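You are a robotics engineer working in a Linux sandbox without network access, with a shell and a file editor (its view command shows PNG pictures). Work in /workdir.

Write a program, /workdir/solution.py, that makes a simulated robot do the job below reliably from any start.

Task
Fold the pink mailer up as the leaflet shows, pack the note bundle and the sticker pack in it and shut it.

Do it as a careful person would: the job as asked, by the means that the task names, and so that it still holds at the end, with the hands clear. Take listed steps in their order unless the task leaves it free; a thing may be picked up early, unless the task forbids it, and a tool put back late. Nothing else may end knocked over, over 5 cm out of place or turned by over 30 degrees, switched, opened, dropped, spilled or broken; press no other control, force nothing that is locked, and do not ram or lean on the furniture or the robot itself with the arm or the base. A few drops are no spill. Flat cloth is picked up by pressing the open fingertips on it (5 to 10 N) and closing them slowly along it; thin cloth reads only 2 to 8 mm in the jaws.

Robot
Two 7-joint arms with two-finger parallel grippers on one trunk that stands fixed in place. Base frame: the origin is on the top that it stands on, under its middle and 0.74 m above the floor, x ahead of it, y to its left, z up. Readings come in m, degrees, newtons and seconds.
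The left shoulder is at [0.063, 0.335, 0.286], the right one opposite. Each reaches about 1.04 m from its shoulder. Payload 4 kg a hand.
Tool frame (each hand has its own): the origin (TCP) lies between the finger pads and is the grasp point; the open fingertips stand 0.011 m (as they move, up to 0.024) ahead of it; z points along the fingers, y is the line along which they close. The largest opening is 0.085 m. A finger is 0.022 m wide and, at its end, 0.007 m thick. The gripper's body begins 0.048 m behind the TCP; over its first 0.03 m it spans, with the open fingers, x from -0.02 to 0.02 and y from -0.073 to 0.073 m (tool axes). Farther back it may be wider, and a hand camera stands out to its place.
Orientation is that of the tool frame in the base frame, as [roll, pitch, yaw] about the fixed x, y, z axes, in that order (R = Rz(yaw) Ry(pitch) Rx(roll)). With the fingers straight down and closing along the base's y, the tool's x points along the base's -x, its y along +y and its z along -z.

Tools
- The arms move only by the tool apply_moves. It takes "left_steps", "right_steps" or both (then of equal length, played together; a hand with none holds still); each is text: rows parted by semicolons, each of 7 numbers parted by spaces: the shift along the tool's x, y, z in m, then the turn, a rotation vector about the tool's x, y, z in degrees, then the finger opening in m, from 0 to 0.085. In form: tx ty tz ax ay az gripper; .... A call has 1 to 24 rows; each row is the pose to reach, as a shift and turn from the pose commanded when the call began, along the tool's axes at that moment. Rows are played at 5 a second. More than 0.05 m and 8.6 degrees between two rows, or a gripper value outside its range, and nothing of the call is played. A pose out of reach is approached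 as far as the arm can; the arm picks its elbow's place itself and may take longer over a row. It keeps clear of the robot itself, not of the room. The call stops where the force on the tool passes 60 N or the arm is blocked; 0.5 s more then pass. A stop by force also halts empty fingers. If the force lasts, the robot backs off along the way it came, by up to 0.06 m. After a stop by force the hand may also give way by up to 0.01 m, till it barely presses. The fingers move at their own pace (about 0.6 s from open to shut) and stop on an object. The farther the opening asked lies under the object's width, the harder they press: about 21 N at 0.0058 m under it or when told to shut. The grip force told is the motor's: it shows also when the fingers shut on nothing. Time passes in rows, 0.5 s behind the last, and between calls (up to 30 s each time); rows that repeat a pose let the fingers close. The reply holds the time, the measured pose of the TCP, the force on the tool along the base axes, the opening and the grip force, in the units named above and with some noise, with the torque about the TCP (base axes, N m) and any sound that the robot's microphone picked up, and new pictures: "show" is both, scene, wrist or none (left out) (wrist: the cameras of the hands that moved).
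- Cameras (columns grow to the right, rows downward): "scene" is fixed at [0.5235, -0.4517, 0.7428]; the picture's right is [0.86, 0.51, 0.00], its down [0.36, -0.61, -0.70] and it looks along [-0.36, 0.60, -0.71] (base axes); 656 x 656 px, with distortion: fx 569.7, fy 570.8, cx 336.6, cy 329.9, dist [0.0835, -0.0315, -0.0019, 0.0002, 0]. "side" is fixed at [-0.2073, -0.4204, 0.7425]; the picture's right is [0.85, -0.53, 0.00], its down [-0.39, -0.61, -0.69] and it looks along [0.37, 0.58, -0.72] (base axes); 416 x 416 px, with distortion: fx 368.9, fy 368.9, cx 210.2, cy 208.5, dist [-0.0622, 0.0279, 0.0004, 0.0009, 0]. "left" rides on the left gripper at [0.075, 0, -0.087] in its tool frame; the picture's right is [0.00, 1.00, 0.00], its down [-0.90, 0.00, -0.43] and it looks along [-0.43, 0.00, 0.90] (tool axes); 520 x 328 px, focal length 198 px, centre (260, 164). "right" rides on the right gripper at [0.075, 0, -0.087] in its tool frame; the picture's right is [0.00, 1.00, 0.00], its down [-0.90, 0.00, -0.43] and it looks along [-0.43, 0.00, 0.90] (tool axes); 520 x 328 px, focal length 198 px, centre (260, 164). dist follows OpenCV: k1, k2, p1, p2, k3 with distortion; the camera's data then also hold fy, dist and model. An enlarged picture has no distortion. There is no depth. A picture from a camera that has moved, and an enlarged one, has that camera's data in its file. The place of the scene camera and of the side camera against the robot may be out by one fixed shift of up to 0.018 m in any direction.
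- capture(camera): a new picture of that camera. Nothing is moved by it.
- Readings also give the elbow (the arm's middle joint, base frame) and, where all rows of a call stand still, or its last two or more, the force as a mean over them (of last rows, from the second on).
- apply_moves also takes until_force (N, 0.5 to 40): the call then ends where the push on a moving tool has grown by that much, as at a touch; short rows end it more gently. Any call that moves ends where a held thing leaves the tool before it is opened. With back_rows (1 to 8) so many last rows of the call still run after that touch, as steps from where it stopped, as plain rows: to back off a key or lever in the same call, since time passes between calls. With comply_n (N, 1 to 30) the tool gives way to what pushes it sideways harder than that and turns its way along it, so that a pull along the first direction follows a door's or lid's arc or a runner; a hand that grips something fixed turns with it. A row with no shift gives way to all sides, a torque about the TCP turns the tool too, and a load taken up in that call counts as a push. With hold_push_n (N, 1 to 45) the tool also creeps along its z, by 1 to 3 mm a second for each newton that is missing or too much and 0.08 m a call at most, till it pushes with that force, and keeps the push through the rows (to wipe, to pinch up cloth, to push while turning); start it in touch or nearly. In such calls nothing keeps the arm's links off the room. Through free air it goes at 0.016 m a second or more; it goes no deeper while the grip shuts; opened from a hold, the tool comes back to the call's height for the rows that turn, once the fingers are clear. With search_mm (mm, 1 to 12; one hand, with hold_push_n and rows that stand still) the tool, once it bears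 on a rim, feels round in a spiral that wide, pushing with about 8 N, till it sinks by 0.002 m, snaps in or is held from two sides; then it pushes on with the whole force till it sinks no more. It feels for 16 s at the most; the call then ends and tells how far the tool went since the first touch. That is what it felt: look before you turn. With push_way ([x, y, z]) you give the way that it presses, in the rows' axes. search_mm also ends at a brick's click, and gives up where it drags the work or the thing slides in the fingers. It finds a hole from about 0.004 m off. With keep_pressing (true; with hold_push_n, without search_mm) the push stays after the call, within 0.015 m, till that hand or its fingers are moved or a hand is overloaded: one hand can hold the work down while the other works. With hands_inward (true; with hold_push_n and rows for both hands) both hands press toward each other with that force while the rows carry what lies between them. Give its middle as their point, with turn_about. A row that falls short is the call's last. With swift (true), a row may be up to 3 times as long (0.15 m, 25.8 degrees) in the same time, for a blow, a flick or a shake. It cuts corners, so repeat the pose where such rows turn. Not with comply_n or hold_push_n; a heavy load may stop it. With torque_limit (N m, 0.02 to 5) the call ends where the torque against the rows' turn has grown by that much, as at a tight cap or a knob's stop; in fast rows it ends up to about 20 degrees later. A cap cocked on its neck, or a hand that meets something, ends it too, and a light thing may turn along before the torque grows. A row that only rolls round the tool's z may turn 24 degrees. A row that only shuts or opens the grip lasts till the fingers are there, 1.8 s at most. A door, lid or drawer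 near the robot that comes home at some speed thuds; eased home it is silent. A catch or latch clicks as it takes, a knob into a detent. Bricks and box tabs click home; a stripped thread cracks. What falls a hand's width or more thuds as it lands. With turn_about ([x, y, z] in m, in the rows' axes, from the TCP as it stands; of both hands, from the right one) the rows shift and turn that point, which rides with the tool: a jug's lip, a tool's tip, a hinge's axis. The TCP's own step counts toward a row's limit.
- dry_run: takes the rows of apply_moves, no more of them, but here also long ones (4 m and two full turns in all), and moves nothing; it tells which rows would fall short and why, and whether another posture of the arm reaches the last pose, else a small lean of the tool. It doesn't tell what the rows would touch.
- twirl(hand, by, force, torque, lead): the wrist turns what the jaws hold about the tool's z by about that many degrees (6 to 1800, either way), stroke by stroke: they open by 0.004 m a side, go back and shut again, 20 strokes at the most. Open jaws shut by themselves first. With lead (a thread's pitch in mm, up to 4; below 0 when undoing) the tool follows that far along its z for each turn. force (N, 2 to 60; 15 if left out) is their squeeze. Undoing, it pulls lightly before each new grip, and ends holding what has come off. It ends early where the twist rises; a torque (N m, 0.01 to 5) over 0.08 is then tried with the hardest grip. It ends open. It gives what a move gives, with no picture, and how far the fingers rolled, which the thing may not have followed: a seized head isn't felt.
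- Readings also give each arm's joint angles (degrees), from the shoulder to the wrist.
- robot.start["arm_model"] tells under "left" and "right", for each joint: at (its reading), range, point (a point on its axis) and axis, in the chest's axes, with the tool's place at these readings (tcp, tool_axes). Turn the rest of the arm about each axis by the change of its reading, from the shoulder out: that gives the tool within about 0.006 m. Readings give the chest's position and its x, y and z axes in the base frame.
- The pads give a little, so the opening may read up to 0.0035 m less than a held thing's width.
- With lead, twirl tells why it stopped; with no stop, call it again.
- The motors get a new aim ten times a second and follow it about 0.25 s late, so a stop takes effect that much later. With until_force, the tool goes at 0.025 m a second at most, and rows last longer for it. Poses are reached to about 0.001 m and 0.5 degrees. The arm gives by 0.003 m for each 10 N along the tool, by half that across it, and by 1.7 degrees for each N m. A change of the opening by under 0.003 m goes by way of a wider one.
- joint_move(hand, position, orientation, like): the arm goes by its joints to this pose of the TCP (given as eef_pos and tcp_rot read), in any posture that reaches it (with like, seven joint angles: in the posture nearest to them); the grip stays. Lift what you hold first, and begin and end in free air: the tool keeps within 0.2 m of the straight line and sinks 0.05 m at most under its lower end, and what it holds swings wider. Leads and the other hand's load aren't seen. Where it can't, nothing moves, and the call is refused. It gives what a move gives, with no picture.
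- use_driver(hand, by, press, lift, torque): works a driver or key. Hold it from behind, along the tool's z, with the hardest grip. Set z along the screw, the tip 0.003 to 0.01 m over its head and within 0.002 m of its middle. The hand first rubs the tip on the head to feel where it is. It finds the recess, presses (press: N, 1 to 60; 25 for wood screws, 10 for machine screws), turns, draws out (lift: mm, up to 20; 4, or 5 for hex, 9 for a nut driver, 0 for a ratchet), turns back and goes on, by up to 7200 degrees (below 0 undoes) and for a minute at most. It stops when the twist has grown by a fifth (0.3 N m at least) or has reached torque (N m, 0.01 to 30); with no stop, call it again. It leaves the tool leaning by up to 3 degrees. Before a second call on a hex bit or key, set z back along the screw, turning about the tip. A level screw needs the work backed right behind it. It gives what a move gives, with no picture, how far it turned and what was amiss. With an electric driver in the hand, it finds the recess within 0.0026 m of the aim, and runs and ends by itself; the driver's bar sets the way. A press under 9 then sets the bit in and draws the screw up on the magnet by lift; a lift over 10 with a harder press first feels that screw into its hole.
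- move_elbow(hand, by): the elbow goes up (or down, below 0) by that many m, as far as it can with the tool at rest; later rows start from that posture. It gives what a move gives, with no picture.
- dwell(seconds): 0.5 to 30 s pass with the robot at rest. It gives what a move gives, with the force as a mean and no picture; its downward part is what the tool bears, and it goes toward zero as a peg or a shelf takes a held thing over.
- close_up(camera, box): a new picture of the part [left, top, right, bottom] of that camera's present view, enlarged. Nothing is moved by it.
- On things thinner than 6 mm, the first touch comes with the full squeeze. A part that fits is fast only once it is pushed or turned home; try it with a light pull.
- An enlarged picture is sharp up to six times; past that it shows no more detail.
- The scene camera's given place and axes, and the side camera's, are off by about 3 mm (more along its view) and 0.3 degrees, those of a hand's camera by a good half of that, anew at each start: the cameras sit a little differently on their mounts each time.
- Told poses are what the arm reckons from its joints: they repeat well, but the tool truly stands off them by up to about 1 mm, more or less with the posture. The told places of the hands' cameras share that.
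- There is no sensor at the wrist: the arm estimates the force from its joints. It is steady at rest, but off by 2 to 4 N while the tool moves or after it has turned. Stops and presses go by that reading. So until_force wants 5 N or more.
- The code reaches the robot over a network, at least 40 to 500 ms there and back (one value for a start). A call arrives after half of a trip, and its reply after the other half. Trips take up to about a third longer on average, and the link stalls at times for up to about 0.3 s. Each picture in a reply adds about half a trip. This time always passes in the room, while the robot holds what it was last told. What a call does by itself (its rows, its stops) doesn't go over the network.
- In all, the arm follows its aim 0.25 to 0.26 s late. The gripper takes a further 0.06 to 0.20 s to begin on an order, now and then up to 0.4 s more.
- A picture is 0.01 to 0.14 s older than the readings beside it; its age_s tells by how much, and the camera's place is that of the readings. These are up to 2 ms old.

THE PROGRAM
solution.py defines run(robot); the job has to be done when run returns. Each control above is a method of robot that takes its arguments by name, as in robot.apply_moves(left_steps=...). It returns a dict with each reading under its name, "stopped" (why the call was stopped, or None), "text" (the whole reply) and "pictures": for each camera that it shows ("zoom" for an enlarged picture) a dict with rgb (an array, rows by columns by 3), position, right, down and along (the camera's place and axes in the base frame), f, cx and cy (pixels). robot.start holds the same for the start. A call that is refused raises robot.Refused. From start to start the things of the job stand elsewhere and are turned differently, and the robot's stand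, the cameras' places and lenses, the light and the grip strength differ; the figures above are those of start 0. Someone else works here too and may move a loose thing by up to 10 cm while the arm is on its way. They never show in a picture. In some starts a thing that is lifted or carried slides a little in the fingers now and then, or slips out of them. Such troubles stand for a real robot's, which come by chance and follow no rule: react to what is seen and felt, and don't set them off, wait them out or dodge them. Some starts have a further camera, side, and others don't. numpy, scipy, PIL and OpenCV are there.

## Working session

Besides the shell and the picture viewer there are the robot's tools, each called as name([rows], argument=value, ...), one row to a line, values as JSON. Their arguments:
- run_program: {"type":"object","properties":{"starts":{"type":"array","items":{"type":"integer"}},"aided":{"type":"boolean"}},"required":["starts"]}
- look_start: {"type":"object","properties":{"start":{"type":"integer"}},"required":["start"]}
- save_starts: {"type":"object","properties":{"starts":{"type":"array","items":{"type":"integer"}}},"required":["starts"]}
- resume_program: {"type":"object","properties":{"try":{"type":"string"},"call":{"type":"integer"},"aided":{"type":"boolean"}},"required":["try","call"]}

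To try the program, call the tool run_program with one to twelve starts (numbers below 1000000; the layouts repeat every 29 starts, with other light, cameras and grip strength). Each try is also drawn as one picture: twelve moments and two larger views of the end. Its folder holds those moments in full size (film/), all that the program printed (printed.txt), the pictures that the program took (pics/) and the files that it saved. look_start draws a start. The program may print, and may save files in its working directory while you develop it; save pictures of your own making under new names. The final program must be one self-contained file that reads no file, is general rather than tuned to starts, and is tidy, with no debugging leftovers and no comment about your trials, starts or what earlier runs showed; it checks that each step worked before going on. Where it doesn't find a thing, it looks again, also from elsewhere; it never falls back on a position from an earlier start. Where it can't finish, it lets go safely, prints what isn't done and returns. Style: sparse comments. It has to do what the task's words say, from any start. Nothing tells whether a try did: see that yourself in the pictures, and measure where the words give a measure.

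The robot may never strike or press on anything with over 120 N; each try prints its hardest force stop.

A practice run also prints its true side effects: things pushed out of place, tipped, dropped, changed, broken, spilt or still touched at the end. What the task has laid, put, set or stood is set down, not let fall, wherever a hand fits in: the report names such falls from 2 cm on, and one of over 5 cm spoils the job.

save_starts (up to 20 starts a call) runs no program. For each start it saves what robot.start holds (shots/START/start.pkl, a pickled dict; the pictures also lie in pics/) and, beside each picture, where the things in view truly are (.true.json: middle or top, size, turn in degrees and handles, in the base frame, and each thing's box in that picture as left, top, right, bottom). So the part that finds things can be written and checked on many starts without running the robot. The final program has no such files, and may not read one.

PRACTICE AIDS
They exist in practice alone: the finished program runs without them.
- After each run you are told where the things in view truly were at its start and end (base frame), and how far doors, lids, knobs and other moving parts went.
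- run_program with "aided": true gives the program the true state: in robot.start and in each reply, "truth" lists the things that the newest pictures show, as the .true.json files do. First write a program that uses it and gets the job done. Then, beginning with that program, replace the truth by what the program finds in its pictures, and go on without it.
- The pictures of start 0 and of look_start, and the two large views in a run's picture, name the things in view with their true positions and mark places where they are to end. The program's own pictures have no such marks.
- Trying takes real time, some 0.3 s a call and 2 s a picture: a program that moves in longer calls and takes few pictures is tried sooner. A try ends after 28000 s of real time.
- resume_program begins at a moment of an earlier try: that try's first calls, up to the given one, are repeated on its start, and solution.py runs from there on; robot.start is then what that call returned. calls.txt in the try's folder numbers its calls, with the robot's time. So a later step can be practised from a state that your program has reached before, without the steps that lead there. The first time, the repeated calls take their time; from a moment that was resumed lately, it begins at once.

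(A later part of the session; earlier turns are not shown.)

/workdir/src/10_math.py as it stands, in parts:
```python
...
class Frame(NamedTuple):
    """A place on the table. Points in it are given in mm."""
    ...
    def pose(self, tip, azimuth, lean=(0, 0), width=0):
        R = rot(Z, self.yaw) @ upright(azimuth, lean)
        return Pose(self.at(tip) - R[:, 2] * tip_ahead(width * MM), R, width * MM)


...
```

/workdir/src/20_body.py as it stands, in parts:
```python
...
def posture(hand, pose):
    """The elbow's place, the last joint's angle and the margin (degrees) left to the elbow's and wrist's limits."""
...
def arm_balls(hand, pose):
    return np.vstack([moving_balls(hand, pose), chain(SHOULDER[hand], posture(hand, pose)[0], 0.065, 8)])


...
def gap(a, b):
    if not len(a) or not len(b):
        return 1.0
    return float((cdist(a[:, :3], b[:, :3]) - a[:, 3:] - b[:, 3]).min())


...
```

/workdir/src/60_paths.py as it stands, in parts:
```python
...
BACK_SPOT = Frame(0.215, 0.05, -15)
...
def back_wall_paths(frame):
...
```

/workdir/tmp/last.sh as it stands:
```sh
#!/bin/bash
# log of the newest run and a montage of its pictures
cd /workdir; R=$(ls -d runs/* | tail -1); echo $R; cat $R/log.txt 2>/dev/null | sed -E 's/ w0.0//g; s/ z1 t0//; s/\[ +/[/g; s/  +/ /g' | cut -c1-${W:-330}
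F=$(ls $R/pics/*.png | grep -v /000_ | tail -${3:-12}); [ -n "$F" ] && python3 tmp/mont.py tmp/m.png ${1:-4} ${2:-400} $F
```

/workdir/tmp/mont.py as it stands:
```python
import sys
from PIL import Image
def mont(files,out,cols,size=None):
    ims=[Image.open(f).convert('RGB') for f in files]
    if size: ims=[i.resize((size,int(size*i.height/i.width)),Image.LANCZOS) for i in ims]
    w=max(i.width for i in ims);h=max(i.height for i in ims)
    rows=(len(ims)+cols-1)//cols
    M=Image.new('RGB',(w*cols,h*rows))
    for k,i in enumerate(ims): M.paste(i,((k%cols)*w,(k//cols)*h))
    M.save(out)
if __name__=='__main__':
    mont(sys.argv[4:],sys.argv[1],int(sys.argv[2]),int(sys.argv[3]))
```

run_program(starts=[24], aided=true)

```text
start 24: the program ran to its end; ended at 221 s after 93 calls; force stops 1, the hardest at 61 N; side effects: wj mailer is still touched; wj mailer right inner is still touched; picture: runs/024_start24/film.png
truly, at the start (base frame, m): pink mailer middle [0.201, -0.034, 0.001], turned 87.0 degrees; note bundle middle [0.236, -0.314, 0.009], turned 73.0 degrees; pink mailer inside top [0.197, -0.034, 0.002], turned 87.0 degrees; sticker pack middle [0.2, 0.343, 0.009], turned -81.0 degrees; pink mailer right front ear middle [0.289, 0.07, 0.001], turned to -0.0 degrees (shut 90.0, open 0.0); pink mailer front wall middle [0.285, -0.038, 0.001], turned to 0.0 degrees (shut 90.0, open 0.0); pink mailer right inner wall middle [0.21, 0.141, 0.001], turned to 0.0 degrees (shut 90.0, open 0.0); pink mailer right wall top middle [0.208, 0.111, 0.001], turned to 0.0 degrees (shut 90.0, open 0.0); pink mailer right outer wall middle [0.207, 0.08, 0.001], turned to -0.0 degrees (shut 90.0, open 0.0); pink mailer left front ear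 middle [0.279, -0.146, 0.001], turned to -0.0 degrees (shut 90.0, open 0.0); pink mailer left inner wall middle [0.193, -0.21, 0.001], turned to 0.0 degrees (shut 90.0, open 0.0); pink mailer left wall top middle [0.194, -0.179, 0.001], turned to 0.0 degrees (shut 90.0, open 0.0); pink mailer left outer wall middle [0.196, -0.149, 0.001], turned to -0.0 degrees (shut 90.0, open 0.0); pink mailer right back ear middle [0.124, 0.078, 0.001], turned to 0.0 degrees (shut 90.0, open 0.0); pink mailer back wall middle [0.117, -0.03, 0.001], turned to -0.0 degrees (shut 90.0, open 0.0)
truly, at the end (base frame, m): pink mailer middle [0.225, 0.002, 0.001], turned 90.0 degrees; note bundle middle [0.236, -0.314, 0.009], turned 73.0 degrees; pink mailer inside top [0.221, 0.002, 0.002], turned 90.0 degrees; sticker pack middle [0.235, 0.36, 0.009], turned -27.0 degrees; pink mailer right wall top middle [0.224, 0.057, 0.052], turned to 8.5 degrees (shut 90.0, open 0.0); pink mailer right inner wall middle [0.225, 0.029, 0.046], turned to 67.3 degrees (shut 90.0, open 0.0); pink mailer right outer wall middle [0.224, 0.073, 0.026], turned to 120.4 degrees (shut 90.0, open 0.0); pink mailer left front ear middle [0.268, -0.086, 0.035], turned to 78.8 degrees (shut 90.0, open 0.0); pink mailer left back ear middle [0.182, -0.086, 0.035], turned to 78.9 degrees (shut 90.0, open 0.0); pink mailer right front ear middle [0.278, 0.064, 0.03], turned to 151.1 degrees (shut 90.0, open 0.0); pink mailer left outer wall middle [0.226, -0.112, 0.001], turned to 0.1 degrees (shut 90.0, open 0.0); pink mailer right back ear middle [0.169, 0.064, 0.031], turned to 150.4 degrees (shut 90.0, open 0.0); pink mailer front wall middle [0.291, 0.003, 0.027], turned to 69.6 degrees (shut 90.0, open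 0.0); pink mailer back wall middle [0.158, 0.001, 0.028], turned to 68.1 degrees (shut 90.0, open 0.0); pink mailer left wall top middle [0.226, -0.143, 0.001], turned to -0.0 degrees (shut 90.0, open 0.0); pink mailer left inner wall middle [0.226, -0.174, 0.001], turned to -0.0 degrees (shut 90.0, open 0.0)
truly, parts that move: pink mailer right front ear turns from 90 (shut) to 0 (open) degrees: -0 at the start, -21.4 to 157.2 on the way, 151.1 at the end; pink mailer front wall turns from 90 (shut) to 0 (open) degrees: 0 at the start, 0 to 146.9 on the way, 69.6 at the end; pink mailer right inner wall turns from 90 (shut) to 0 (open) degrees: 0 at the start, 0 to 71 on the way, 67.3 at the end; pink mailer right wall top turns from 90 (shut) to 0 (open) degrees: 0 at the start, 0 to 13.2 on the way, 8.5 at the end; pink mailer right outer wall turns from 90 (shut) to 0 (open) degrees: -0 at the start, -0.2 to 122.3 on the way, 120.4 at the end; pink mailer left front ear turns from 90 (shut) to 0 (open) degrees: -0 at the start, -21.4 to 140.2 on the way, 78.8 at the end; pink mailer left inner wall turns from 90 (shut) to 0 (open) degrees: 0 at the start, 0 to 0 on the way, -0 at the end; pink mailer left wall top turns from 90 (shut) to 0 (open) degrees: 0 at the start, 0 to 0 on the way, -0 at the end
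```

```bash
cd /workdir && W=200 tmp/last.sh 5 380 20
```

```text
runs/024_start24
 J [95 36 20 121 -4 22 48] [44 35 0 120 0 25 -46]
3 lift t12 l[-7 24 2] F[5 1 22] r[-25 -106 42] F[-2 -9 4] (201 -34 87.2) front=48
6 over t22 l[-7 24 2] F[5 0 22] r[-24 -31 18] F[-1 -3 6] (201 -35 87.2) front=147 fe-=-21 fe+=-21
8 front t26 l[-7 25 26] F[-1 0 -2] r[-25 -96 71] F[-1 0 0] (201 -35 87.2) front=85 fe-=-7 fe+=-7
 J [77 30 25 115 -20 39 53] [14 -2 12 117 0 65 -62]
11 grip t32 l[30 -56 26] F[-1 -2 -1] w2.0 r[-279 -141 240] F[-2 1 1] (202 -35 87.5) front=90 fe-=-7 fe+=-7
12 carried t36 l[30 -56 26] F[1 0 -2] w2.0 r[208 -326 240] F[0 -2 1] (214 50 -15.2) front=90 fe-=-7 fe+=-7
15 P1 t38 l[30 -56 72] F[0 1 -2] w24.8 r[208 -326 240] F[0 -2 0] (214 50 -15.2) front=85 fe-=-7 fe+=-7
 J [43 41 58 139 -55 38 -15] [55 35 -4 123 -27 20 -123]
19 lift t53 l[1 269 38] F[-1 9 6] r[0 -21 3] F[-2 -6 23] (214 49 -15.3) front=85 fe-=-7 fe+=-7 flap=48
22 fold t62 l[1 35 24] F[1 1 4] r[0 -21 3] F[-1 -6 22] (214 49 -15.2) back=137 front=85 fe-=-7 lid=-52 fe+=-7 flap=16
24 off t65 l[0 35 23] F[0 -1 1] r[30 -199 150] F[-1 0 -1] (214 48 -15.2) back=138 front=85 lid=-23 fe+=-7 flap=15
26 over t70 l[2 94 17] F[1 -1 0] r[29 -136 150] F[-1 -1 0] (198 -12 -14.4) back=86 front=84 lid=-20 fe+=-7 flap=16
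28 back t76 l[4 243 55] F[0 -2 -1] r[29 -136 150] F[0 -1 0] (198 -12 -14.3) back=70 front=84 fe-=-7 lid=-20 fe+=-7 flap=16
 J [66 33 -5 106 4 41 121] [24 -2 22 117 1 65 -62]
32 grip t89 l[30 -56 26] F[1 0 -1] w2.0 r[207 -264 239] F[1 -1 1] (198 -12 -14.6) back=68 front=90 fe-=-7 lid=-21 fe+=-7
33 carried t93 l[30 -56 26] F[-3 0 0] w2.0 r[-320 -108 239] F[-2 -1 1] (225 1 89.7) back=67 front=90 fe-=-7 lid=-21 fe+=-7
36 A t95 l[30 -57 72] F[-2 -2 -1] w24.8 r[-320 -108 239] F[-1 0 2] (225 1 89.7) back=67 front=85 fe-=-7 lid=-21 fe+=-7
 J [83 43 54 132 -72 50 -63] [8 38 -11 127 -38 26 18]
39 ear t108 l[47 -2 3] F[2 2 25] r[-58 -19 9] F[-1 1 0] (225 1 89.7) back=67 front=84 fe-=140 fe+=-7
40 ear t111 l[47 -2 3] F[2 2 25] r[-125 -9 9] F[1 0 0] (225 1 89.8) back=67 front=78 fe-=79 fe+=-7
43 ear t122 l[47 -2 3] F[1 3 25] r[-58 25 7] F[0 1 2] (225 0 89.8) back=62 front=79 be-=139 fe-=120 fe+=-7
44 ear t124 l[47 -2 3] F[1 3 25] r[-125 21 7] F[0 1 -1] (225 0 89.8) back=57 front=76 be-=79 fe-=79 fe+=-7
45 EARS t125 l[47 -2 27] F[-2 -1 -1] r[-125 21 7] F[0 1 -1] (225 1 89.8) back=57 front=76 be-=79 fe-=79 fe+=-7
 J [41 42 35 128 -66 50 48] [57 33 16 132 -57 27 -80]
48 ear t136 l[57 -19 9] F[-2 2 2] r[-47 -2 3] F[-3 1 28] (225 1 89.8) back=57 front=84 be-=79 fe-=79 fe+=141
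49 ear t139 l[125 -10 10] F[-3 0 1] r[-47 -2 3] F[-3 1 28] (225 1 89.8) back=57 front=78 be-=79 fe-=79 fe+=79
52 ear t150 l[57 25 8] F[-2 1 1] r[-47 -2 3] F[-2 1 28] (226 1 89.8) back=62 front=79 be-=79 fe-=79 be+=139 fe+=121
53 ear t152 l[125 20 8] F[-1 1 -1] r[-47 -2 3] F[-2 1 27] (226 1 89.8) back=56 front=76 be-=79 fe-=79 be+=79 fe+=79
54 EARS t153 l[125 20 7] F[-2 1 -1] r[-48 -3 27] F[0 0 -1] (226 1 89.8) back=56 front=76 be-=79 fe-=79 be+=79 fe+=79
 J [50 42 30 109 -46 59 10] [58 33 16 132 -56 27 -81]
58 push t160 l[45 -68 44] F[0 -5 0] r[-48 -3 3] F[-2 1 28] (224 1 90.6) back=56 front=89 be-=79 fe-=79 lid=-21 be+=79 fe+=79
60 squared t164 l[43 -98 43] F[-2 1 0] r[-48 -4 14] F[-1 -1 -1] (224 1 90.7) back=56 front=85 be-=79 fe-=79 lid=-21 be+=79 fe+=79
 J [121 10 68 143 -34 42 -115] [58 33 16 132 -56 27 -81]
65 push t173 l[113 69 112] F[-3 1 -2] r[-48 -3 3] F[-2 1 26] (224 1 90.7) back=56 front=85 be-=79 fe-=79 lid=-21 be+=79 fe+=79
67 squared t178 l[114 131 112] F[-1 0 -1] r[-49 -4 14] F[-1 0 0] (224 1 90.7) back=56 front=85 be-=79 fe-=79 lid=-21 be+=79 fe+=79 flap=16
 J [58 39 49 139 -51 43 -56] [57 33 16 132 -56 27 -80]
70 lift t186 l[194 0 44] F[7 0 8] r[-48 -3 3] F[-5 1 26] (224 1 90.8) back=56 front=85 be-=79 fe-=79 be+=79 fe+=79 i+=46 r+=5
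72 crease t190 l[160 1 36] F[1 -2 0] r[-48 -3 3] F[-6 1 26] (224 1 90.7) back=56 front=85 be-=79 fe-=79 be+=79 fe+=79 i+=65 o+=10 r+=13
73 carry t192 l[133 1 62] F[0 0 1] r[-48 -3 3] F[-6 1 26] (224 1 90.7) back=56 front=84 be-=79 fe-=79 be+=79 fe+=80 i+=69 o+=39 r+=12
74 carry t194 l[97 1 71] F[1 1 2] r[-48 -3 3] F[-6 1 26] (224 1 90.7) back=56 front=81 be-=79 fe-=79 be+=79 fe+=85 i+=71 o+=69 r+=11
75 carry t196 l[61 1 64] F[-1 0 6] r[-48 -3 3] F[-6 1 26] (224 1 90.7) back=58 front=75 be-=79 fe-=79 be+=108 fe+=125 i+=67 o+=100 r+=10
79 free t205 l[174 1 58] F[-3 1 2] w44.4 r[-48 -3 3] F[-5 1 26] (224 1 90.8) back=57 front=73 be-=79 fe-=79 be+=79 fe+=79 i+=40 o+=53
80 roll t207 l[134 1 61] F[-3 1 0] w44.4 r[-48 -3 3] F[-5 1 26] (224 1 90.8) back=57 front=73 be-=79 fe-=79 be+=79 fe+=80 i+=40 o+=63
82 roll t209 l[104 0 59] F[-2 0 1] w44.0 r[-48 -3 3] F[-5 1 26] (224 1 90.8) back=57 front=73 be-=79 fe-=79 be+=87 fe+=88 i+=46 o+=86 r+=3
83 roll t210 l[84 1 55] F[-1 0 2] w44.4 r[-48 -3 3] F[-5 1 26] (224 1 90.8) back=57 front=74 be-=79 fe-=79 be+=109 fe+=125 i+=50 o+=101 r+=6
85 roll t212 l[72 1 52] F[-2 0 1] w44.4 r[-48 -3 3] F[-5 1 26] (224 1 90.8) back=57 front=70 be-=79 fe-=79 be+=122 fe+=135 i+=59 o+=108 r+=8
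86 roll t213 l[66 1 50] F[0 0 2] w44.4 r[-48 -3 3] F[-4 1 26] (224 1 90.8) back=61 front=69 be-=79 fe-=79 be+=134 fe+=142 i+=61 o+=114 r+=8
88 roll t214 l[64 1 48] F[-4 3 9] w45.2 r[-48 -3 3] F[-5 1 26] (224 1 90.8) back=65 front=67 be-=79 fe-=79 be+=142 fe+=144 i+=65 o+=118 r+=7
89 roll t216 l[61 1 45] F[-5 5 21] w44.8 r[-47 -3 3] F[-5 1 26] (224 1 90.8) back=71 front=71 be-=79 fe-=79 be+=154 fe+=154 i+=67 o+=122 r+=8
91 roll t217 l[60 0 45] F[-7 9 40] w42.0 r[-48 -3 3] F[-4 1 26] (224 1 90.7) back=72 front=72 be-=79 fe-=79 be+=156 fe+=156 i+=68 o+=122 r+=9
92 roll t219 l[57 0 45] F[-17 11 50] w36.8 r[-48 -3 3] F[-4 1 26] (224 1 90.7) back=73 front=73 be-=79 fe-=79 be+=157 fe+=157 i+=69 o+=122 r+=9
 >> 93 ['stops so far: 1, the hardest at 61 N', 'stopped in row 1 (left hand): the force on the tool passed its limit at 61 N (the readings are from after the stop); the commanded pose is now the meas
Traceback (most recent call last):
 File "solution.py", line 745, in run
 try: main(DevJob(robot))
 ~~~~^^^^^^^^^^^^^^^
 File "solution.py", line 755, in main
 for s in (1,-1): j.roll_side(s); j.check('SIDE'); j.truth()
 ~~~~~~~~~~~^^^
 File "solution.py", line 683, in roll_side
 arms.move({hand: p}, step=10)
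 ~~~~~~~~~^^^^^^^^^^^^^^^^^^^^
 File "solution.py", line 370, in move
 raise Trouble('a move was stopped: %s' % stop)
<run_path>.Trouble: a move was stopped: stopped in row 1 (left hand): the force on the tool passed its limit at 61 N (the readings are from after the stop); the commanded pose is now the measured one
```

```bash
cd /workdir
cat > tmp/t4.py <<'E'
exec(open('/workdir/tmp/fake.py').read())
for f in (BACK_SPOT,Frame(0.195,0.05,-20),Frame(0.195,0.07,-25)):
  P=back_wall_paths(f); pb=arm_balls('left',P[3][-1]); print(f,min(posture('left',p)[2] for p in [P[0]]+P[1]+P[3]))
  for az in (-90,-70):
    print([ '%s %d/%d/%d'%(l,posture('right',q)[2],posture('right',q)[1],1e3*gap(arm_balls('right',q),pb)) for l in ((10,-7),(18,-14),(24,-16),(30,-18),(32,-24)) for q in [f.pose((0,-30,2),az,l)]])
E
python3 tmp/t4.py
```

```text
Frame(x=0.215, y=0.05, yaw=-15) 3.1476907717306517
['(10, -7) 7/-126/36', '(18, -14) 12/-86/52', '(24, -16) 17/-80/53', '(30, -18) 19/-76/53', '(32, -24) 15/-59/54']
['(10, -7) 7/-106/38', '(18, -14) 12/-66/52', '(24, -16) 17/-60/53', '(30, -18) 19/-56/53', '(32, -24) 15/-39/54']
Frame(x=0.195, y=0.05, yaw=-20) 3.236361602844653
['(10, -7) 4/-128/36', '(18, -14) 9/-78/52', '(24, -16) 11/-71/53', '(30, -18) 12/-67/53', '(32, -24) 9/-49/54']
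['(10, -7) 4/-108/38', '(18, -14) 9/-58/52', '(24, -16) 11/-51/53', '(30, -18) 12/-47/53', '(32, -24) 9/-29/54']
Frame(x=0.195, y=0.07, yaw=-25) 5.663563181166097
['(10, -7) 3/-139/36', '(18, -14) 8/-80/52', '(24, -16) 11/-71/53', '(30, -18) 11/-66/53', '(32, -24) 7/-47/54']
['(10, -7) 3/-119/38', '(18, -14) 8/-60/52', '(24, -16) 11/-51/53', '(30, -18) 11/-46/53', '(32, -24) 7/-27/54']
```

```bash
cd /workdir && ls && wc -l src/* exp/* tmp/*.py && cat src/10_math.py src/20_body.py src/30_card.py
```

```text
exp
mk.sh
old
pics
runs
shots
solution.py
src
start0
tmp
  112 src/10_math.py
   81 src/20_body.py
   77 src/30_card.py
  164 src/40_arms.py
  113 src/60_paths.py
  143 src/70_job.py
   56 src/dev.py
    9 exp/a1.py
   16 exp/a2.py
    4 exp/a3.py
   10 exp/a4.py
    1 exp/n.py
   34 tmp/fake.py
    8 tmp/k.py
   12 tmp/mont.py
   11 tmp/rect.py
   13 tmp/t1.py
   13 tmp/t2.py
   12 tmp/t3.py
    5 tmp/t4.py
   18 tmp/top.py
   18 tmp/tri.py
  930 total
import re
from itertools import permutations, product
from typing import NamedTuple

import cv2
import numpy as np
from scipy.spatial.distance import cdist
from scipy.spatial.transform import Rotation

HANDS = ('left', 'right')
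OTHER = {'left': 'right', 'right': 'left'}
SIGN = {'left': 1, 'right': -1}
X, Y, Z = np.eye(3)
MM = 0.001


class Trouble(Exception):
    """A step could not be done."""


def unit(v):
    v = np.asarray(v, float)
    return v / np.linalg.norm(v)


def cos(deg):
    return np.cos(np.radians(deg))


def sin(deg):
    return np.sin(np.radians(deg))


def wrap(deg):
    return (np.asarray(deg) + 180) % 360 - 180


def heading(v):
    return float(np.degrees(np.arctan2(v[1], v[0])))


def rot(axis, deg):
    x, y, z = unit(axis)
    k = np.array([[0, -z, y], [z, 0, -x], [-y, x, 0]])
    return np.eye(3) + sin(deg) * k + (1 - cos(deg)) * k @ k


def upright(azimuth, lean=(0, 0)):
    """Tool axes with the fingers down, the camera toward azimuth and the wrist leaning by so many degrees in x, y."""
    c, s = cos(azimuth), sin(azimuth)
    R = np.array([[c, s, 0], [s, -c, 0], [0, 0, -1.0]])
    angle = np.hypot(*lean)
    return rot([-lean[1], lean[0], 0], angle) @ R if angle > 1e-6 else R


def azimuth_and_lean(R):
    up = -R[:, 2]
    lean = up[:2] / (np.hypot(*up[:2]) + 1e-12) * np.degrees(np.arccos(np.clip(up[2], -1, 1)))
    return -heading(upright(0, lean).T @ R[:, 0]), lean


def tip_ahead(width):
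    """How far the fingertips stand ahead of the TCP at this opening."""
    return float(np.sqrt(0.0571 ** 2 - (width / 2 - 0.0053) ** 2) - 0.0326)


class Pose(NamedTuple):
    p: np.ndarray
    R: np.ndarray
    width: float

    @property
    def tip(self):
        return self.p + self.R[:, 2] * tip_ahead(self.width)

    def shifted(self, by):
        return self._replace(p=self.p + by)

    def raised(self, mm):
        return self.shifted(Z * mm * MM)

    def backed(self, mm):
        return self.shifted(-self.R[:, 2] * mm * MM)

    def opened(self, mm):
        return self._replace(width=mm * MM)

    def pressing(self, newtons):
        """The aim at which the arm's give makes it press straight down with this force."""
        return self.shifted(self.R @ (np.array([0.15, 0.15, 0.3]) * MM * (self.R.T @ -Z) * newtons))


class Frame(NamedTuple):
    """A place on the table. Points in it are given in mm."""
    x: float
    y: float
    yaw: float

    def at(self, points):
        return np.asarray(points, float) * MM @ rot(Z, self.yaw).T + [self.x, self.y, 0]

    def local(self, points):
        return (np.asarray(points) - [self.x, self.y, 0]) @ rot(Z, self.yaw) / MM

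    def pose(self, tip, azimuth, lean=(0, 0), width=0):
        R = rot(Z, self.yaw) @ upright(azimuth, lean)
        return Pose(self.at(tip) - R[:, 2] * tip_ahead(width * MM), R, width * MM)


TABLE = Frame(0, 0, 0)


# ---------------------------------------------------------------- the robot's body

UPPER_ARM, FOREARM, WRIST = 0.4208, 0.3143, 0.3095
SHOULDER = {hand: np.array([0.06, 0.33 * SIGN[hand], 0.2857]) for hand in HANDS}
CAMERA_AT = np.array([0.075, 0.0, -0.087])
CAMERA_AXES = np.array([[0, 1, 0], [-0.902, 0, -0.431], [-0.431, 0, 0.902]]).T
HAND_BALLS = MM * np.array([
    [0, 20, -72, 22], [0, -20, -72, 22], [0, 0, -125, 42], [0, 0, -165, 46], [0, 0, -210, 46], [0, 0, -260, 48],
    [0, 0, -310, 60], [-40, 0, -95, 20], [-40, 0, -112, 20], [81, 0, -100, 23], [52, 0, -110, 14],
    [58, 27, -154, 25], [58, -27, -154, 25], [58, 0, -154, 25]])


def chain(a, b, radius, count):
    return np.c_[np.linspace(a, b, count), np.full(count, radius)]


POST = np.vstack([chain([0, 0, 0.02], [0, 0, 0.06], 0.052, 3), chain([0, 0, 0.12], [-0.16, 0, 0.6], 0.025, 16)]
                 + [chain([-0.08, y, 0.108], [0.058, y, 0.108], 0.019, 8) for y in (-0.017, 0.017)])


def posture(hand, pose):
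    """The elbow's place, the last joint's angle and the margin (degrees) left to the elbow's and wrist's limits."""
    w = pose.p - WRIST * pose.R[:, 2] - SHOULDER[hand]
    d = np.clip(np.linalg.norm(w), 0.15, UPPER_ARM + FOREARM - 0.001)
    n = unit(w)
    along = (UPPER_ARM ** 2 - FOREARM ** 2 + d * d) / (2 * d)
    elbow = along * n + np.sqrt(UPPER_ARM ** 2 - along ** 2) * unit(Z - n * n[2] + 1e-9)
    fore = unit(n * d - elbow)
    bend = np.degrees(np.arccos(fore @ elbow / UPPER_ARM))
    flex = np.degrees(np.arccos(np.clip(fore @ pose.R[:, 2], -1, 1)))
    roll = SIGN[hand] * -heading(pose.R.T @ fore)
    return elbow + SHOULDER[hand], roll, min(144 - bend, bend - 25, 115 - flex, flex - 12)


def hand_balls(pose):
    half, tip = pose.width / 2, tip_ahead(pose.width)
    pivot = np.array([0, half + 0.018, tip - 0.053, 0.015])
    knuckle = np.array([0, 0.046 + 0.2 * half, -0.062 - 0.35 * half, 0.019])
    finger = np.array([[0, half + 0.001, tip - 0.011, 0.011], [0, half + 0.002, tip - 0.029, 0.012],
                       pivot, (pivot + knuckle) / 2, knuckle])
    balls = np.vstack([finger, finger * [1, -1, 1, 1], HAND_BALLS])
    return np.c_[balls[:, :3] @ pose.R.T + pose.p, balls[:, 3]]


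def moving_balls(hand, pose):
    return np.vstack([hand_balls(pose), chain(pose.p - WRIST * pose.R[:, 2], posture(hand, pose)[0], 0.055, 7)])


def pedestal(hand):
    return chain(SHOULDER[hand] * [1, 1, 0], SHOULDER[hand], 0.055, 7)


def arm_balls(hand, pose):
    return np.vstack([moving_balls(hand, pose), chain(SHOULDER[hand], posture(hand, pose)[0], 0.065, 8)])


FIXTURES = np.vstack([POST, pedestal('left'), pedestal('right')])


def gap(a, b):
    if not len(a) or not len(b):
        return 1.0
    return float((cdist(a[:, :3], b[:, :3]) - a[:, 3:] - b[:, 3]).min())


def comfort(hand, path):
    """Above 0 where a hand can follow these poses clear of its limits and the robot; 1 is ample."""
    _, rolls, margins = zip(*(posture(hand, pose) for pose in path))
    rolls = np.degrees(np.unwrap(np.radians(rolls)))
    room = min(gap(hand_balls(pose), FIXTURES) for pose in path)
    return min(min(margins) / 8, (168 - np.abs(rolls).max()) / 25, (room - 0.004) / 0.025, 1.0)


def sprawl(path):
    """How far the hand strays low down beyond the cleared part of the table, where other things may stand."""
    balls = np.vstack([hand_balls(pose) for pose in path])
    x, y, z, r = balls[balls[:, 2] - balls[:, 3] < 0.27].T
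    return float(np.max([x + r - 0.40 - 0.3 * z, -0.07 - x + r, np.abs(y) + r - 0.39 - 2 * np.maximum(z - r - 0.13, 0)],
                        initial=0.0))


# ---------------------------------------------------------------- the mailer
# Its frame: x along the front wall, y toward the lid, mm. A side is +1 or -1, the sign of x.

THICK = 1.6


class Panel(NamedTuple):
    parent: object
    outward: tuple
    hinge: float
    outline: np.ndarray


def _panels():
    def both(half):
        return np.array(half + [(-x, y) for x, y in reversed(half)], float)

    notch = [(10 * cos(a), -112.3 + 10 * sin(a)) for a in (0, 35, 70)]
    corner = [(53.3 + 20 * cos(a), 252.5 + 20 * sin(a)) for a in (0, 30, 60, 90)]
    panels = {
        'base': Panel(None, (0, 0), 0, both([(85.7, -56), (85.7, 56)])),
        'front': Panel('base', (0, -1), 56, both([(83.5, -56), (83.5, -112.3)] + notch)),
        'back': Panel('base', (0, 1), 56, both([(83.5, 56), (83.5, 112.9)])),
        'lid': Panel('back', (0, 1), 112.9, both([(77.5, 112.9), (77.5, 222.4)])),
        'flap': Panel('lid', (0, 1), 222.4, both([(73.3, 222.4)] + corner))}
    ear = np.array([(83.5, 57.5), (130.5, 57.5), (134.5, 61.5), (134.5, 95.5), (110, 109.3), (83.5, 111.3)])
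    wing = np.array([(77.5, 114), (90, 117), (100, 123), (110, 134), (126, 161), (126, 199), (77.5, 217)])
    for s in (1, -1):
        def across(half):
            return both([(y, x) for x, y in half])[:, ::-1] * [s, 1]

        panels['front ear', s] = Panel('front', (s, 0), 83.5, ear * [s, -1])
        panels['back ear', s] = Panel('back', (s, 0), 83.5, ear * [s, 1])
        panels['wing', s] = Panel('lid', (s, 0), 77.5, wing * [s, 1])
        panels['outer', s] = Panel('base', (s, 0), 85.7, across([(85.7, 56.3), (142.8, 56.3)]))
        panels['rim', s] = Panel(('outer', s), (s, 0), 142.8, across([(142.8, 54), (147.6, 54)]))
        panels['inner', s] = Panel(('rim', s), (s, 0), 147.6, across([(147.6, 53.5), (201.7, 50.5)]))
    return panels


PANELS = _panels()


def placements(angles):
    """For each panel, the turn and shift that take it from the flat blank to where these crease angles put it."""
    placed = {'base': (np.eye(3), Z * THICK / 2)}
    for name, panel in PANELS.items():
        if panel.parent:
            out = np.array([*panel.outward, 0.0])
            turn = rot([out[1], -out[0], 0], angles.get(name, 0.0))
            R, t = placed[panel.parent]
            placed[name] = (R @ turn, t + R @ (out - turn @ out) * panel.hinge)
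    return placed


def on_panel(placement, points):
    R, t = placement
    return np.asarray(points, float) @ R[:, :2].T + t


def _dots(outline, step=12.0):
    rim = [np.linspace(a, b, int(np.linalg.norm(b - a) / step) + 1, endpoint=False)
           for a, b in zip(outline, np.roll(outline, -1, 0))]
    low, high = outline.min(0), outline.max(0)
    grid = product(np.arange(low[0] + step, high[0], step), np.arange(low[1] + step, high[1], step))
    return np.vstack(rim + [p for p in grid if cv2.pointPolygonTest(outline.astype(np.float32), p, False) > 0])


DOTS = {name: _dots(panel.outline) for name, panel in PANELS.items()}


def card_balls(frame, angles, names=PANELS):
    placed = placements(angles)
    points = frame.at(np.vstack([on_panel(placed[name], DOTS[name]) for name in names]))
    return np.c_[points, np.full(len(points), 0.001)]
```

```bash
cd /workdir && cat src/40_arms.py src/60_paths.py
```

```text
# ---------------------------------------------------------------- moving the arms

REST = {hand: TABLE.pose((270, 170 * SIGN[hand], 200), 90 * SIGN[hand]) for hand in HANDS}
AWAY = {hand: TABLE.pose((330, 320 * SIGN[hand], 240), 60 * SIGN[hand]) for hand in HANDS}


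def blend(a, b, f):
    turn = Rotation.from_matrix(a.R.T @ b.R).as_rotvec()
    return Pose(a.p + f * (b.p - a.p), a.R @ Rotation.from_rotvec(f * turn).as_matrix(),
                a.width + f * (b.width - a.width))


def rows_between(a, b, step=0.045):
    turn = np.degrees(np.arccos(np.clip((np.trace(a.R.T @ b.R) - 1) / 2, -1, 1)))
    return max(np.linalg.norm(b.p - a.p) / step, turn / 8.2)


def swing(hand, a, b, roll, height, bulge):
    """Rows that lift the fingertips to a height, swing the wrist round its shoulder and come down on b."""
    ends = []
    for pose, joint in ((a, roll), (b, posture(hand, b)[1])):
        azimuth, lean = azimuth_and_lean(pose.R)
        w = pose.p - WRIST * pose.R[:, 2] - SHOULDER[hand]
        unwound = heading(w) - SIGN[hand] * joint
        ends.append([heading(w), np.hypot(*w[:2]), max(height, pose.tip[2]), unwound + wrap(azimuth - unwound),
                     *lean, pose.width, 180 * len(ends)])
    way = [a]
    for bearing, radius, level, azimuth, lx, ly, width, phase in np.linspace(*ends, 25):
        R = upright(azimuth, (lx, ly))
        wrist = SHOULDER[hand] + (radius + bulge * sin(phase)) * np.array([cos(bearing), sin(bearing), 0])
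        pose = Pose(wrist + WRIST * R[:, 2], R, width)
        way.append(pose.shifted(Z * (level - pose.tip[2])))
    way.append(b)
    cost = np.cumsum([0] + [rows_between(p, q) + 1e-9 for p, q in zip(way, way[1:])])
    marks = np.interp(np.linspace(0, cost[-1], int(cost[-1] * 1.02) + 2)[1:], cost, np.arange(len(way)))
    return [blend(way[int(m)], way[min(int(m) + 1, len(way) - 1)], m % 1) for m in marks]


def lack_of_room(gaps):
    """By how much a way comes nearer to something than 2 cm, or than its own ends are."""
    return np.clip(min(gaps[0], gaps[-1]) - 0.002, -0.008, 0.02) - min(gaps)


class Arms:
    def __init__(self, robot):
        self.robot = robot
        self.reading = robot.start
        self.aim = {hand: self.measured(hand) for hand in HANDS}

    def measured(self, hand):
        R = Rotation.from_euler('xyz', self.reading[hand + '_tcp_rot'], degrees=True).as_matrix()
        return Pose(np.array(self.reading[hand + '_eef_pos']), R, float(np.clip(self.reading[hand + '_width'], 0, 0.085)))

    def force(self, hand):
        return np.array(self.reading[hand + '_wrist_force'])

    def resync(self, hands):
        for hand in hands:
            self.aim[hand] = self.measured(hand)._replace(width=self.aim[hand].width)

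    def _play(self, rows, **options):
        for hand, poses in rows.items():
            p, R, _ = self.aim[hand]
            options[hand + '_steps'] = '; '.join(' '.join('%.5f' % v for v in (
                *R.T @ (pose.p - p), *Rotation.from_matrix(R.T @ pose.R).as_rotvec(degrees=True),
                np.clip(pose.width, 0, 0.085))) for pose in poses)
        self.reading = self.robot.apply_moves(**options)
        stop = self.reading['stopped']
        done = len(next(iter(rows.values())))
        if stop:
            told = re.search(r'in row (\d+)', self.reading['text'])
            done = min(done, int(told.group(1))) if told else done
        for hand, poses in rows.items():
            self.aim[hand] = poses[done - 1]
        if stop:
            self.resync(rows)
        return done, stop

    def move(self, paths, step=45, hold=0, **options):
        """Lead the hands through their poses in step with each other, by step mm a row; tells whether a touch ended it."""
        paths = {hand: [path] if isinstance(path, Pose) else list(path) for hand, path in paths.items()}
        rows = {hand: [self.aim[hand]] for hand in paths}
        for i in range(max(map(len, paths.values()))):
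            legs = {hand: (rows[hand][-1], path[min(i, len(path) - 1)]) for hand, path in paths.items()}
            count = max(int(rows_between(a, b, step * MM) - 1e-6) + 1 for a, b in legs.values())
            for hand, (a, b) in legs.items():
                rows[hand] += [blend(a, b, (k + 1) / count) for k in range(count)]
        rows = {hand: poses[1:] + poses[-1:] * hold for hand, poses in rows.items()}
        stops = 0
        while any(rows.values()):
            done, stop = self._play({hand: poses[:24] for hand, poses in rows.items()}, **options)
            if stop and 'left the tool' in str(stop) and stops < 8:
                stops, done = stops + 1, done - 1
                gaps = max(int(rows_between(self.aim[hand], poses[done], step * MM)) for hand, poses in rows.items())
                rows = {hand: [blend(self.aim[hand], poses[done], (k + 1) / (gaps + 1)) for k in range(gaps)] + poses[done:]
                        for hand, poses in rows.items()}
            elif stop and 'until_force' in options:
                return True
            elif stop:
                raise Trouble('a move was stopped: %s' % stop)
            else:
                rows = {hand: poses[done:] for hand, poses in rows.items()}
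        return False

    def grip(self, widths, hold=1):
        self.move({hand: self.aim[hand].opened(mm) for hand, mm in widths.items()}, hold=hold)

    def _route(self, hand, start, goal, obstacles, floor):
        """The first swing that keeps clear, or else the clearest one, with its lack of room."""
        roll = self.reading[hand + '_joint angles'][6] if start is self.aim[hand] else posture(hand, start)[1]
        routes = []
        for height, bulge in product((0.0, 0.07, 0.12, 0.18, 0.25), (0, 0.1)):
            rows = swing(hand, start, goal, roll, max(height, floor), bulge)
            balls = [moving_balls(hand, pose) for pose in [start] + rows]
            balls = [b for ends in zip(balls, balls[1:]) for b in np.linspace(*ends, 4, endpoint=False)] + balls[-1:]
            lack = max(lack_of_room([gap(b, group) for b in balls]) for group in obstacles)
            routes.append((max(lack, -MM * min(posture(hand, pose)[2] for pose in rows), 0), rows))
            if routes[-1][0] == 0:
                break
        return min(routes, key=lambda route: route[0])

    def _plans(self, goals, obstacles, floor):
        """Ways to the goals, each with its lack of room: together, in turn, or with one hand stepping aside first."""
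        def in_turn(*legs):
            at, lack, moves = dict(self.aim), 0.0, []
            for hand, goal in legs:
                other = arm_balls(OTHER[hand], at[OTHER[hand]])
                route = self._route(hand, at[hand], goal, obstacles + [other], floor)
                at[hand], lack = goal, max(lack, route[0])
                moves.append({hand: route[1]})
            return lack, moves

        if len(goals) == 2:
            lacks, ways = zip(*(self._route(hand, self.aim[hand], goals[hand], obstacles, floor) for hand in HANDS))
            spare = [max(map(len, ways)) - len(way) for way in ways]
            for waits in ((0, 0), spare, (spare[0] + 6, 0), (0, spare[1] + 6)):
                left, right = ([self.aim[hand]] * (wait + 1) + way for hand, wait, way in zip(HANDS, waits, ways))
                gaps = [gap(arm_balls('left', left[min(i, len(left) - 1)]), arm_balls('right', right[min(i, len(right) - 1)]))
                        for i in range(max(len(left), len(right)))]
                yield max(*lacks, lack_of_room(gaps)), [{'left': left[1:], 'right': right[1:]}]
        for order in permutations(goals.items()):
            yield in_turn(*order)
        ends = {**self.aim, **goals}
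        for hand in HANDS:
            yield in_turn((hand, AWAY[hand]), (OTHER[hand], ends[OTHER[hand]]), (hand, ends[hand]))
        for out, back in product(permutations(AWAY.items()), permutations(ends.items())):
            yield in_turn(*out, *back)

    def travel(self, goals, obstacles, floor):
        best = (np.inf, [])
        for plan in self._plans(goals, [FIXTURES] + obstacles, floor):
            best = min(best, plan, key=lambda p: p[0] + 0.001 * len(p[1]))
            if best[0] <= 0.003:
                break
        if best[0] > 0.008:
            raise Trouble('there is no clear way for the hands')
        for paths in best[1]:
            self.move(paths)
        self.resync(goals)
        for hand, goal in goals.items():
            if rows_between(self.aim[hand], goal, 0.012) > 0.6:
                raise Trouble('the %s hand fell short of its place' % hand)


# ---------------------------------------------------------------- finger paths

BACK_SPOT = Frame(0.215, 0.05, -15)
WORK_SPOT = Frame(0.225, 0.0, 90)
PAD = 11


def nudge(frame, outward, across, away, z, lean=0, sideways=0):
    """Shut fingers whose inner tip edge stands so far away along outward, leaning outward and sideways."""
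    out = np.array(outward, float)
    side = np.abs(out[::-1])
    tip = out * (away + PAD * cos(lean)) + side * across
    return frame.pose((*tip, z - PAD * sin(lean) + 6.5 * abs(sin(sideways))), heading(out), out * lean + side * sideways)


def edge_lift(finger, hinge, length, bite=4):
    """Press on the cut edge of a flat panel and carry it up by friction; then drop back under the raised edge."""
    edge, radius = hinge + length, length - bite
    lift = [finger(edge + 5, -0.8)] + [finger(edge - bite, -0.8)] * 2
    lift += [finger(hinge + radius * cos(a), radius * sin(a)) for a in (5, 10, 20, 30, 40, 50)]
    return finger(edge + 7, 12), lift, [finger(edge + 5, 40), finger(edge + 5, 2), finger(edge - 4, 2)]


def front_wall_paths(frame, across, sideways):
    def finger(away, z, lean=0):
        return nudge(frame, (0, -1), across, away, z, lean, sideways)

    def at(a):
        return finger(56 + 42 * cos(a), 42 * sin(a), min(30, a / 3))

    fold = [at(a) for a in range(28, 149, 10)]
    return (*edge_lift(finger, 56, 56.3), fold, [at(a) for a in (145, 130, 115, 105, 97, 90, 80, 70)] + [finger(85, 75, 20)])


def back_wall_paths(frame):
    def finger(away, z, lean=0):
        return nudge(frame, (0, 1), 0, away, z, lean, 8)

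    def at(a):
        return finger(57 + 42 * cos(a), 42 * sin(a), 35)

    scoop = [finger(262, 12, 10), finger(256, 28, 22)]
    scoop += [finger(away, z, 35) for away, z in ((240, 55), (205, 95), (165, 118), (127, 120), (96, 96), (73, 54))]
    return (*edge_lift(finger, 222.4, 50), scoop + [at(a) for a in (90, 100, 110, 120, 130, 140)],
            [finger(21, 21, 28)],
            [at(a) for a in (138, 125, 110, 95, 80)] + [finger(130, 45, 35), finger(170, 60, 35)])


def front_ear_paths(frame, side):
    def finger(x, y):
        return frame.pose((side * x, -y, 9), -90, (side * 20, -12))

    fold = [finger(*v) for v in ((124, 64), (122, 48), (115, 33), (105, 23), (93, 17), (80, 14), (67, 15), (58, 19))]
    return finger(122, 92), fold, fold[-2:3:-1] + [finger(125, 10)]


def back_ear_paths(frame, side):
    """The hand leans out of the way of the lid's wing and meets the ear low down, so that the wall stays up."""
    def finger(x, y, outward, forward):
        return frame.pose((side * x, y, 3.6 + PAD * sin(outward) + 6.5 * sin(forward)), 90 - side * 90,
                          (side * outward, -forward))

    behind = [finger(*v) for v in ((150, 20, 22, 22), (160, 60, 25, 33), (158, 100, 25, 38), (134, 100, 25, 37))]
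    fold = [finger(*v) for v in ((134, 80, 25, 33), (134, 62, 25, 31), (131, 48, 24, 29), (124, 36, 22, 26), (114, 27, 19, 23),
                                 (104, 21, 15, 21), (94, 18, 12, 20), (80, 17, 11, 18), (66, 20, 11, 17), (58, 25, 11, 15))]
    return behind, fold, [finger(x, 25, 11, 15) for x in (80, 102)] + [finger(125, 20, 11, 15)]


def squaring_paths(frame, side):
    """Push the front wall, and the back wall by way of the lid's wing, a little past upright."""
    front = [nudge(frame, (0, -1), side * 45, away, 45, 20, side * 12) for away in (85, 53)]
    back = [frame.pose((side * 112, y, 112), 90 - side * 90, (side * 5, -12)) for y in (135, 72)]
    return front, back


def side_wall_paths(frame, side):
    """Crease the inner wall while the outer one is still stiff, then carry both up."""
    def finger(away, z, lean=0):
        return nudge(frame, (side, 0), 0, away, z, lean, -16)

    def at(a):
        return finger(85.7 + 71 * cos(a), 71 * sin(a), 5)

    crease = [finger(147.6 + 36 * cos(a), 36 * sin(a), 5) for a in range(30, 91, 10)]
    return (*edge_lift(finger, 146, 55.7), crease, [at(a) for a in range(40, 121, 10)],
            [at(a) for a in (105, 90, 75)] + [finger(150, 70, 5)])


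def roll_paths(frame, side):
    """One finger lays the inner wall over while the other stands the outer wall up; then they close on both."""
    def astride(x, z, lean, width):
        R = rot(Y, side * lean) @ upright(-90, (0, -8 - 0.35 * lean))
        tip = (side * (x - width / 2 * cos(lean)), 0, z + width / 2 * sin(lean))
        return frame.pose(tip, *azimuth_and_lean(R), width)

    sweep = [astride(x, z, 40, 44) for x, z in ((190, 45), (150, 48), (120, 46), (100, 42))]
    sweep += [astride(90, 41, 32, 44), astride(86.5, 41, 24, 44)]
    tuck = [astride(86.5, *v) for v in ((40, 16, 44), (33, 10, 43), (26, 8, 39), (22, 6, 33), (20, 4, 27), (18, 2, 20),
                                        (17, 0, 13), (16, 0, 6))]
    return sweep, tuck


def base_hold(frame, side):
    return frame.pose((-side * 48, -3, THICK), 90 + side * 90, (-side * 10, -9))


def glide(a, b, bulge=0.0, count=16):
    """Frames from a to b, shifting early and turning throughout."""
    turn = wrap(b.yaw - a.yaw)
    return [Frame(a.x + (b.x - a.x) * min(1, 3 * f) + bulge * min(1, 4 * f, 4 - 4 * f),
                  a.y + (b.y - a.y) * min(1, 3 * f), a.yaw + turn * f) for f in np.linspace(0, 1, count + 1)]
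```

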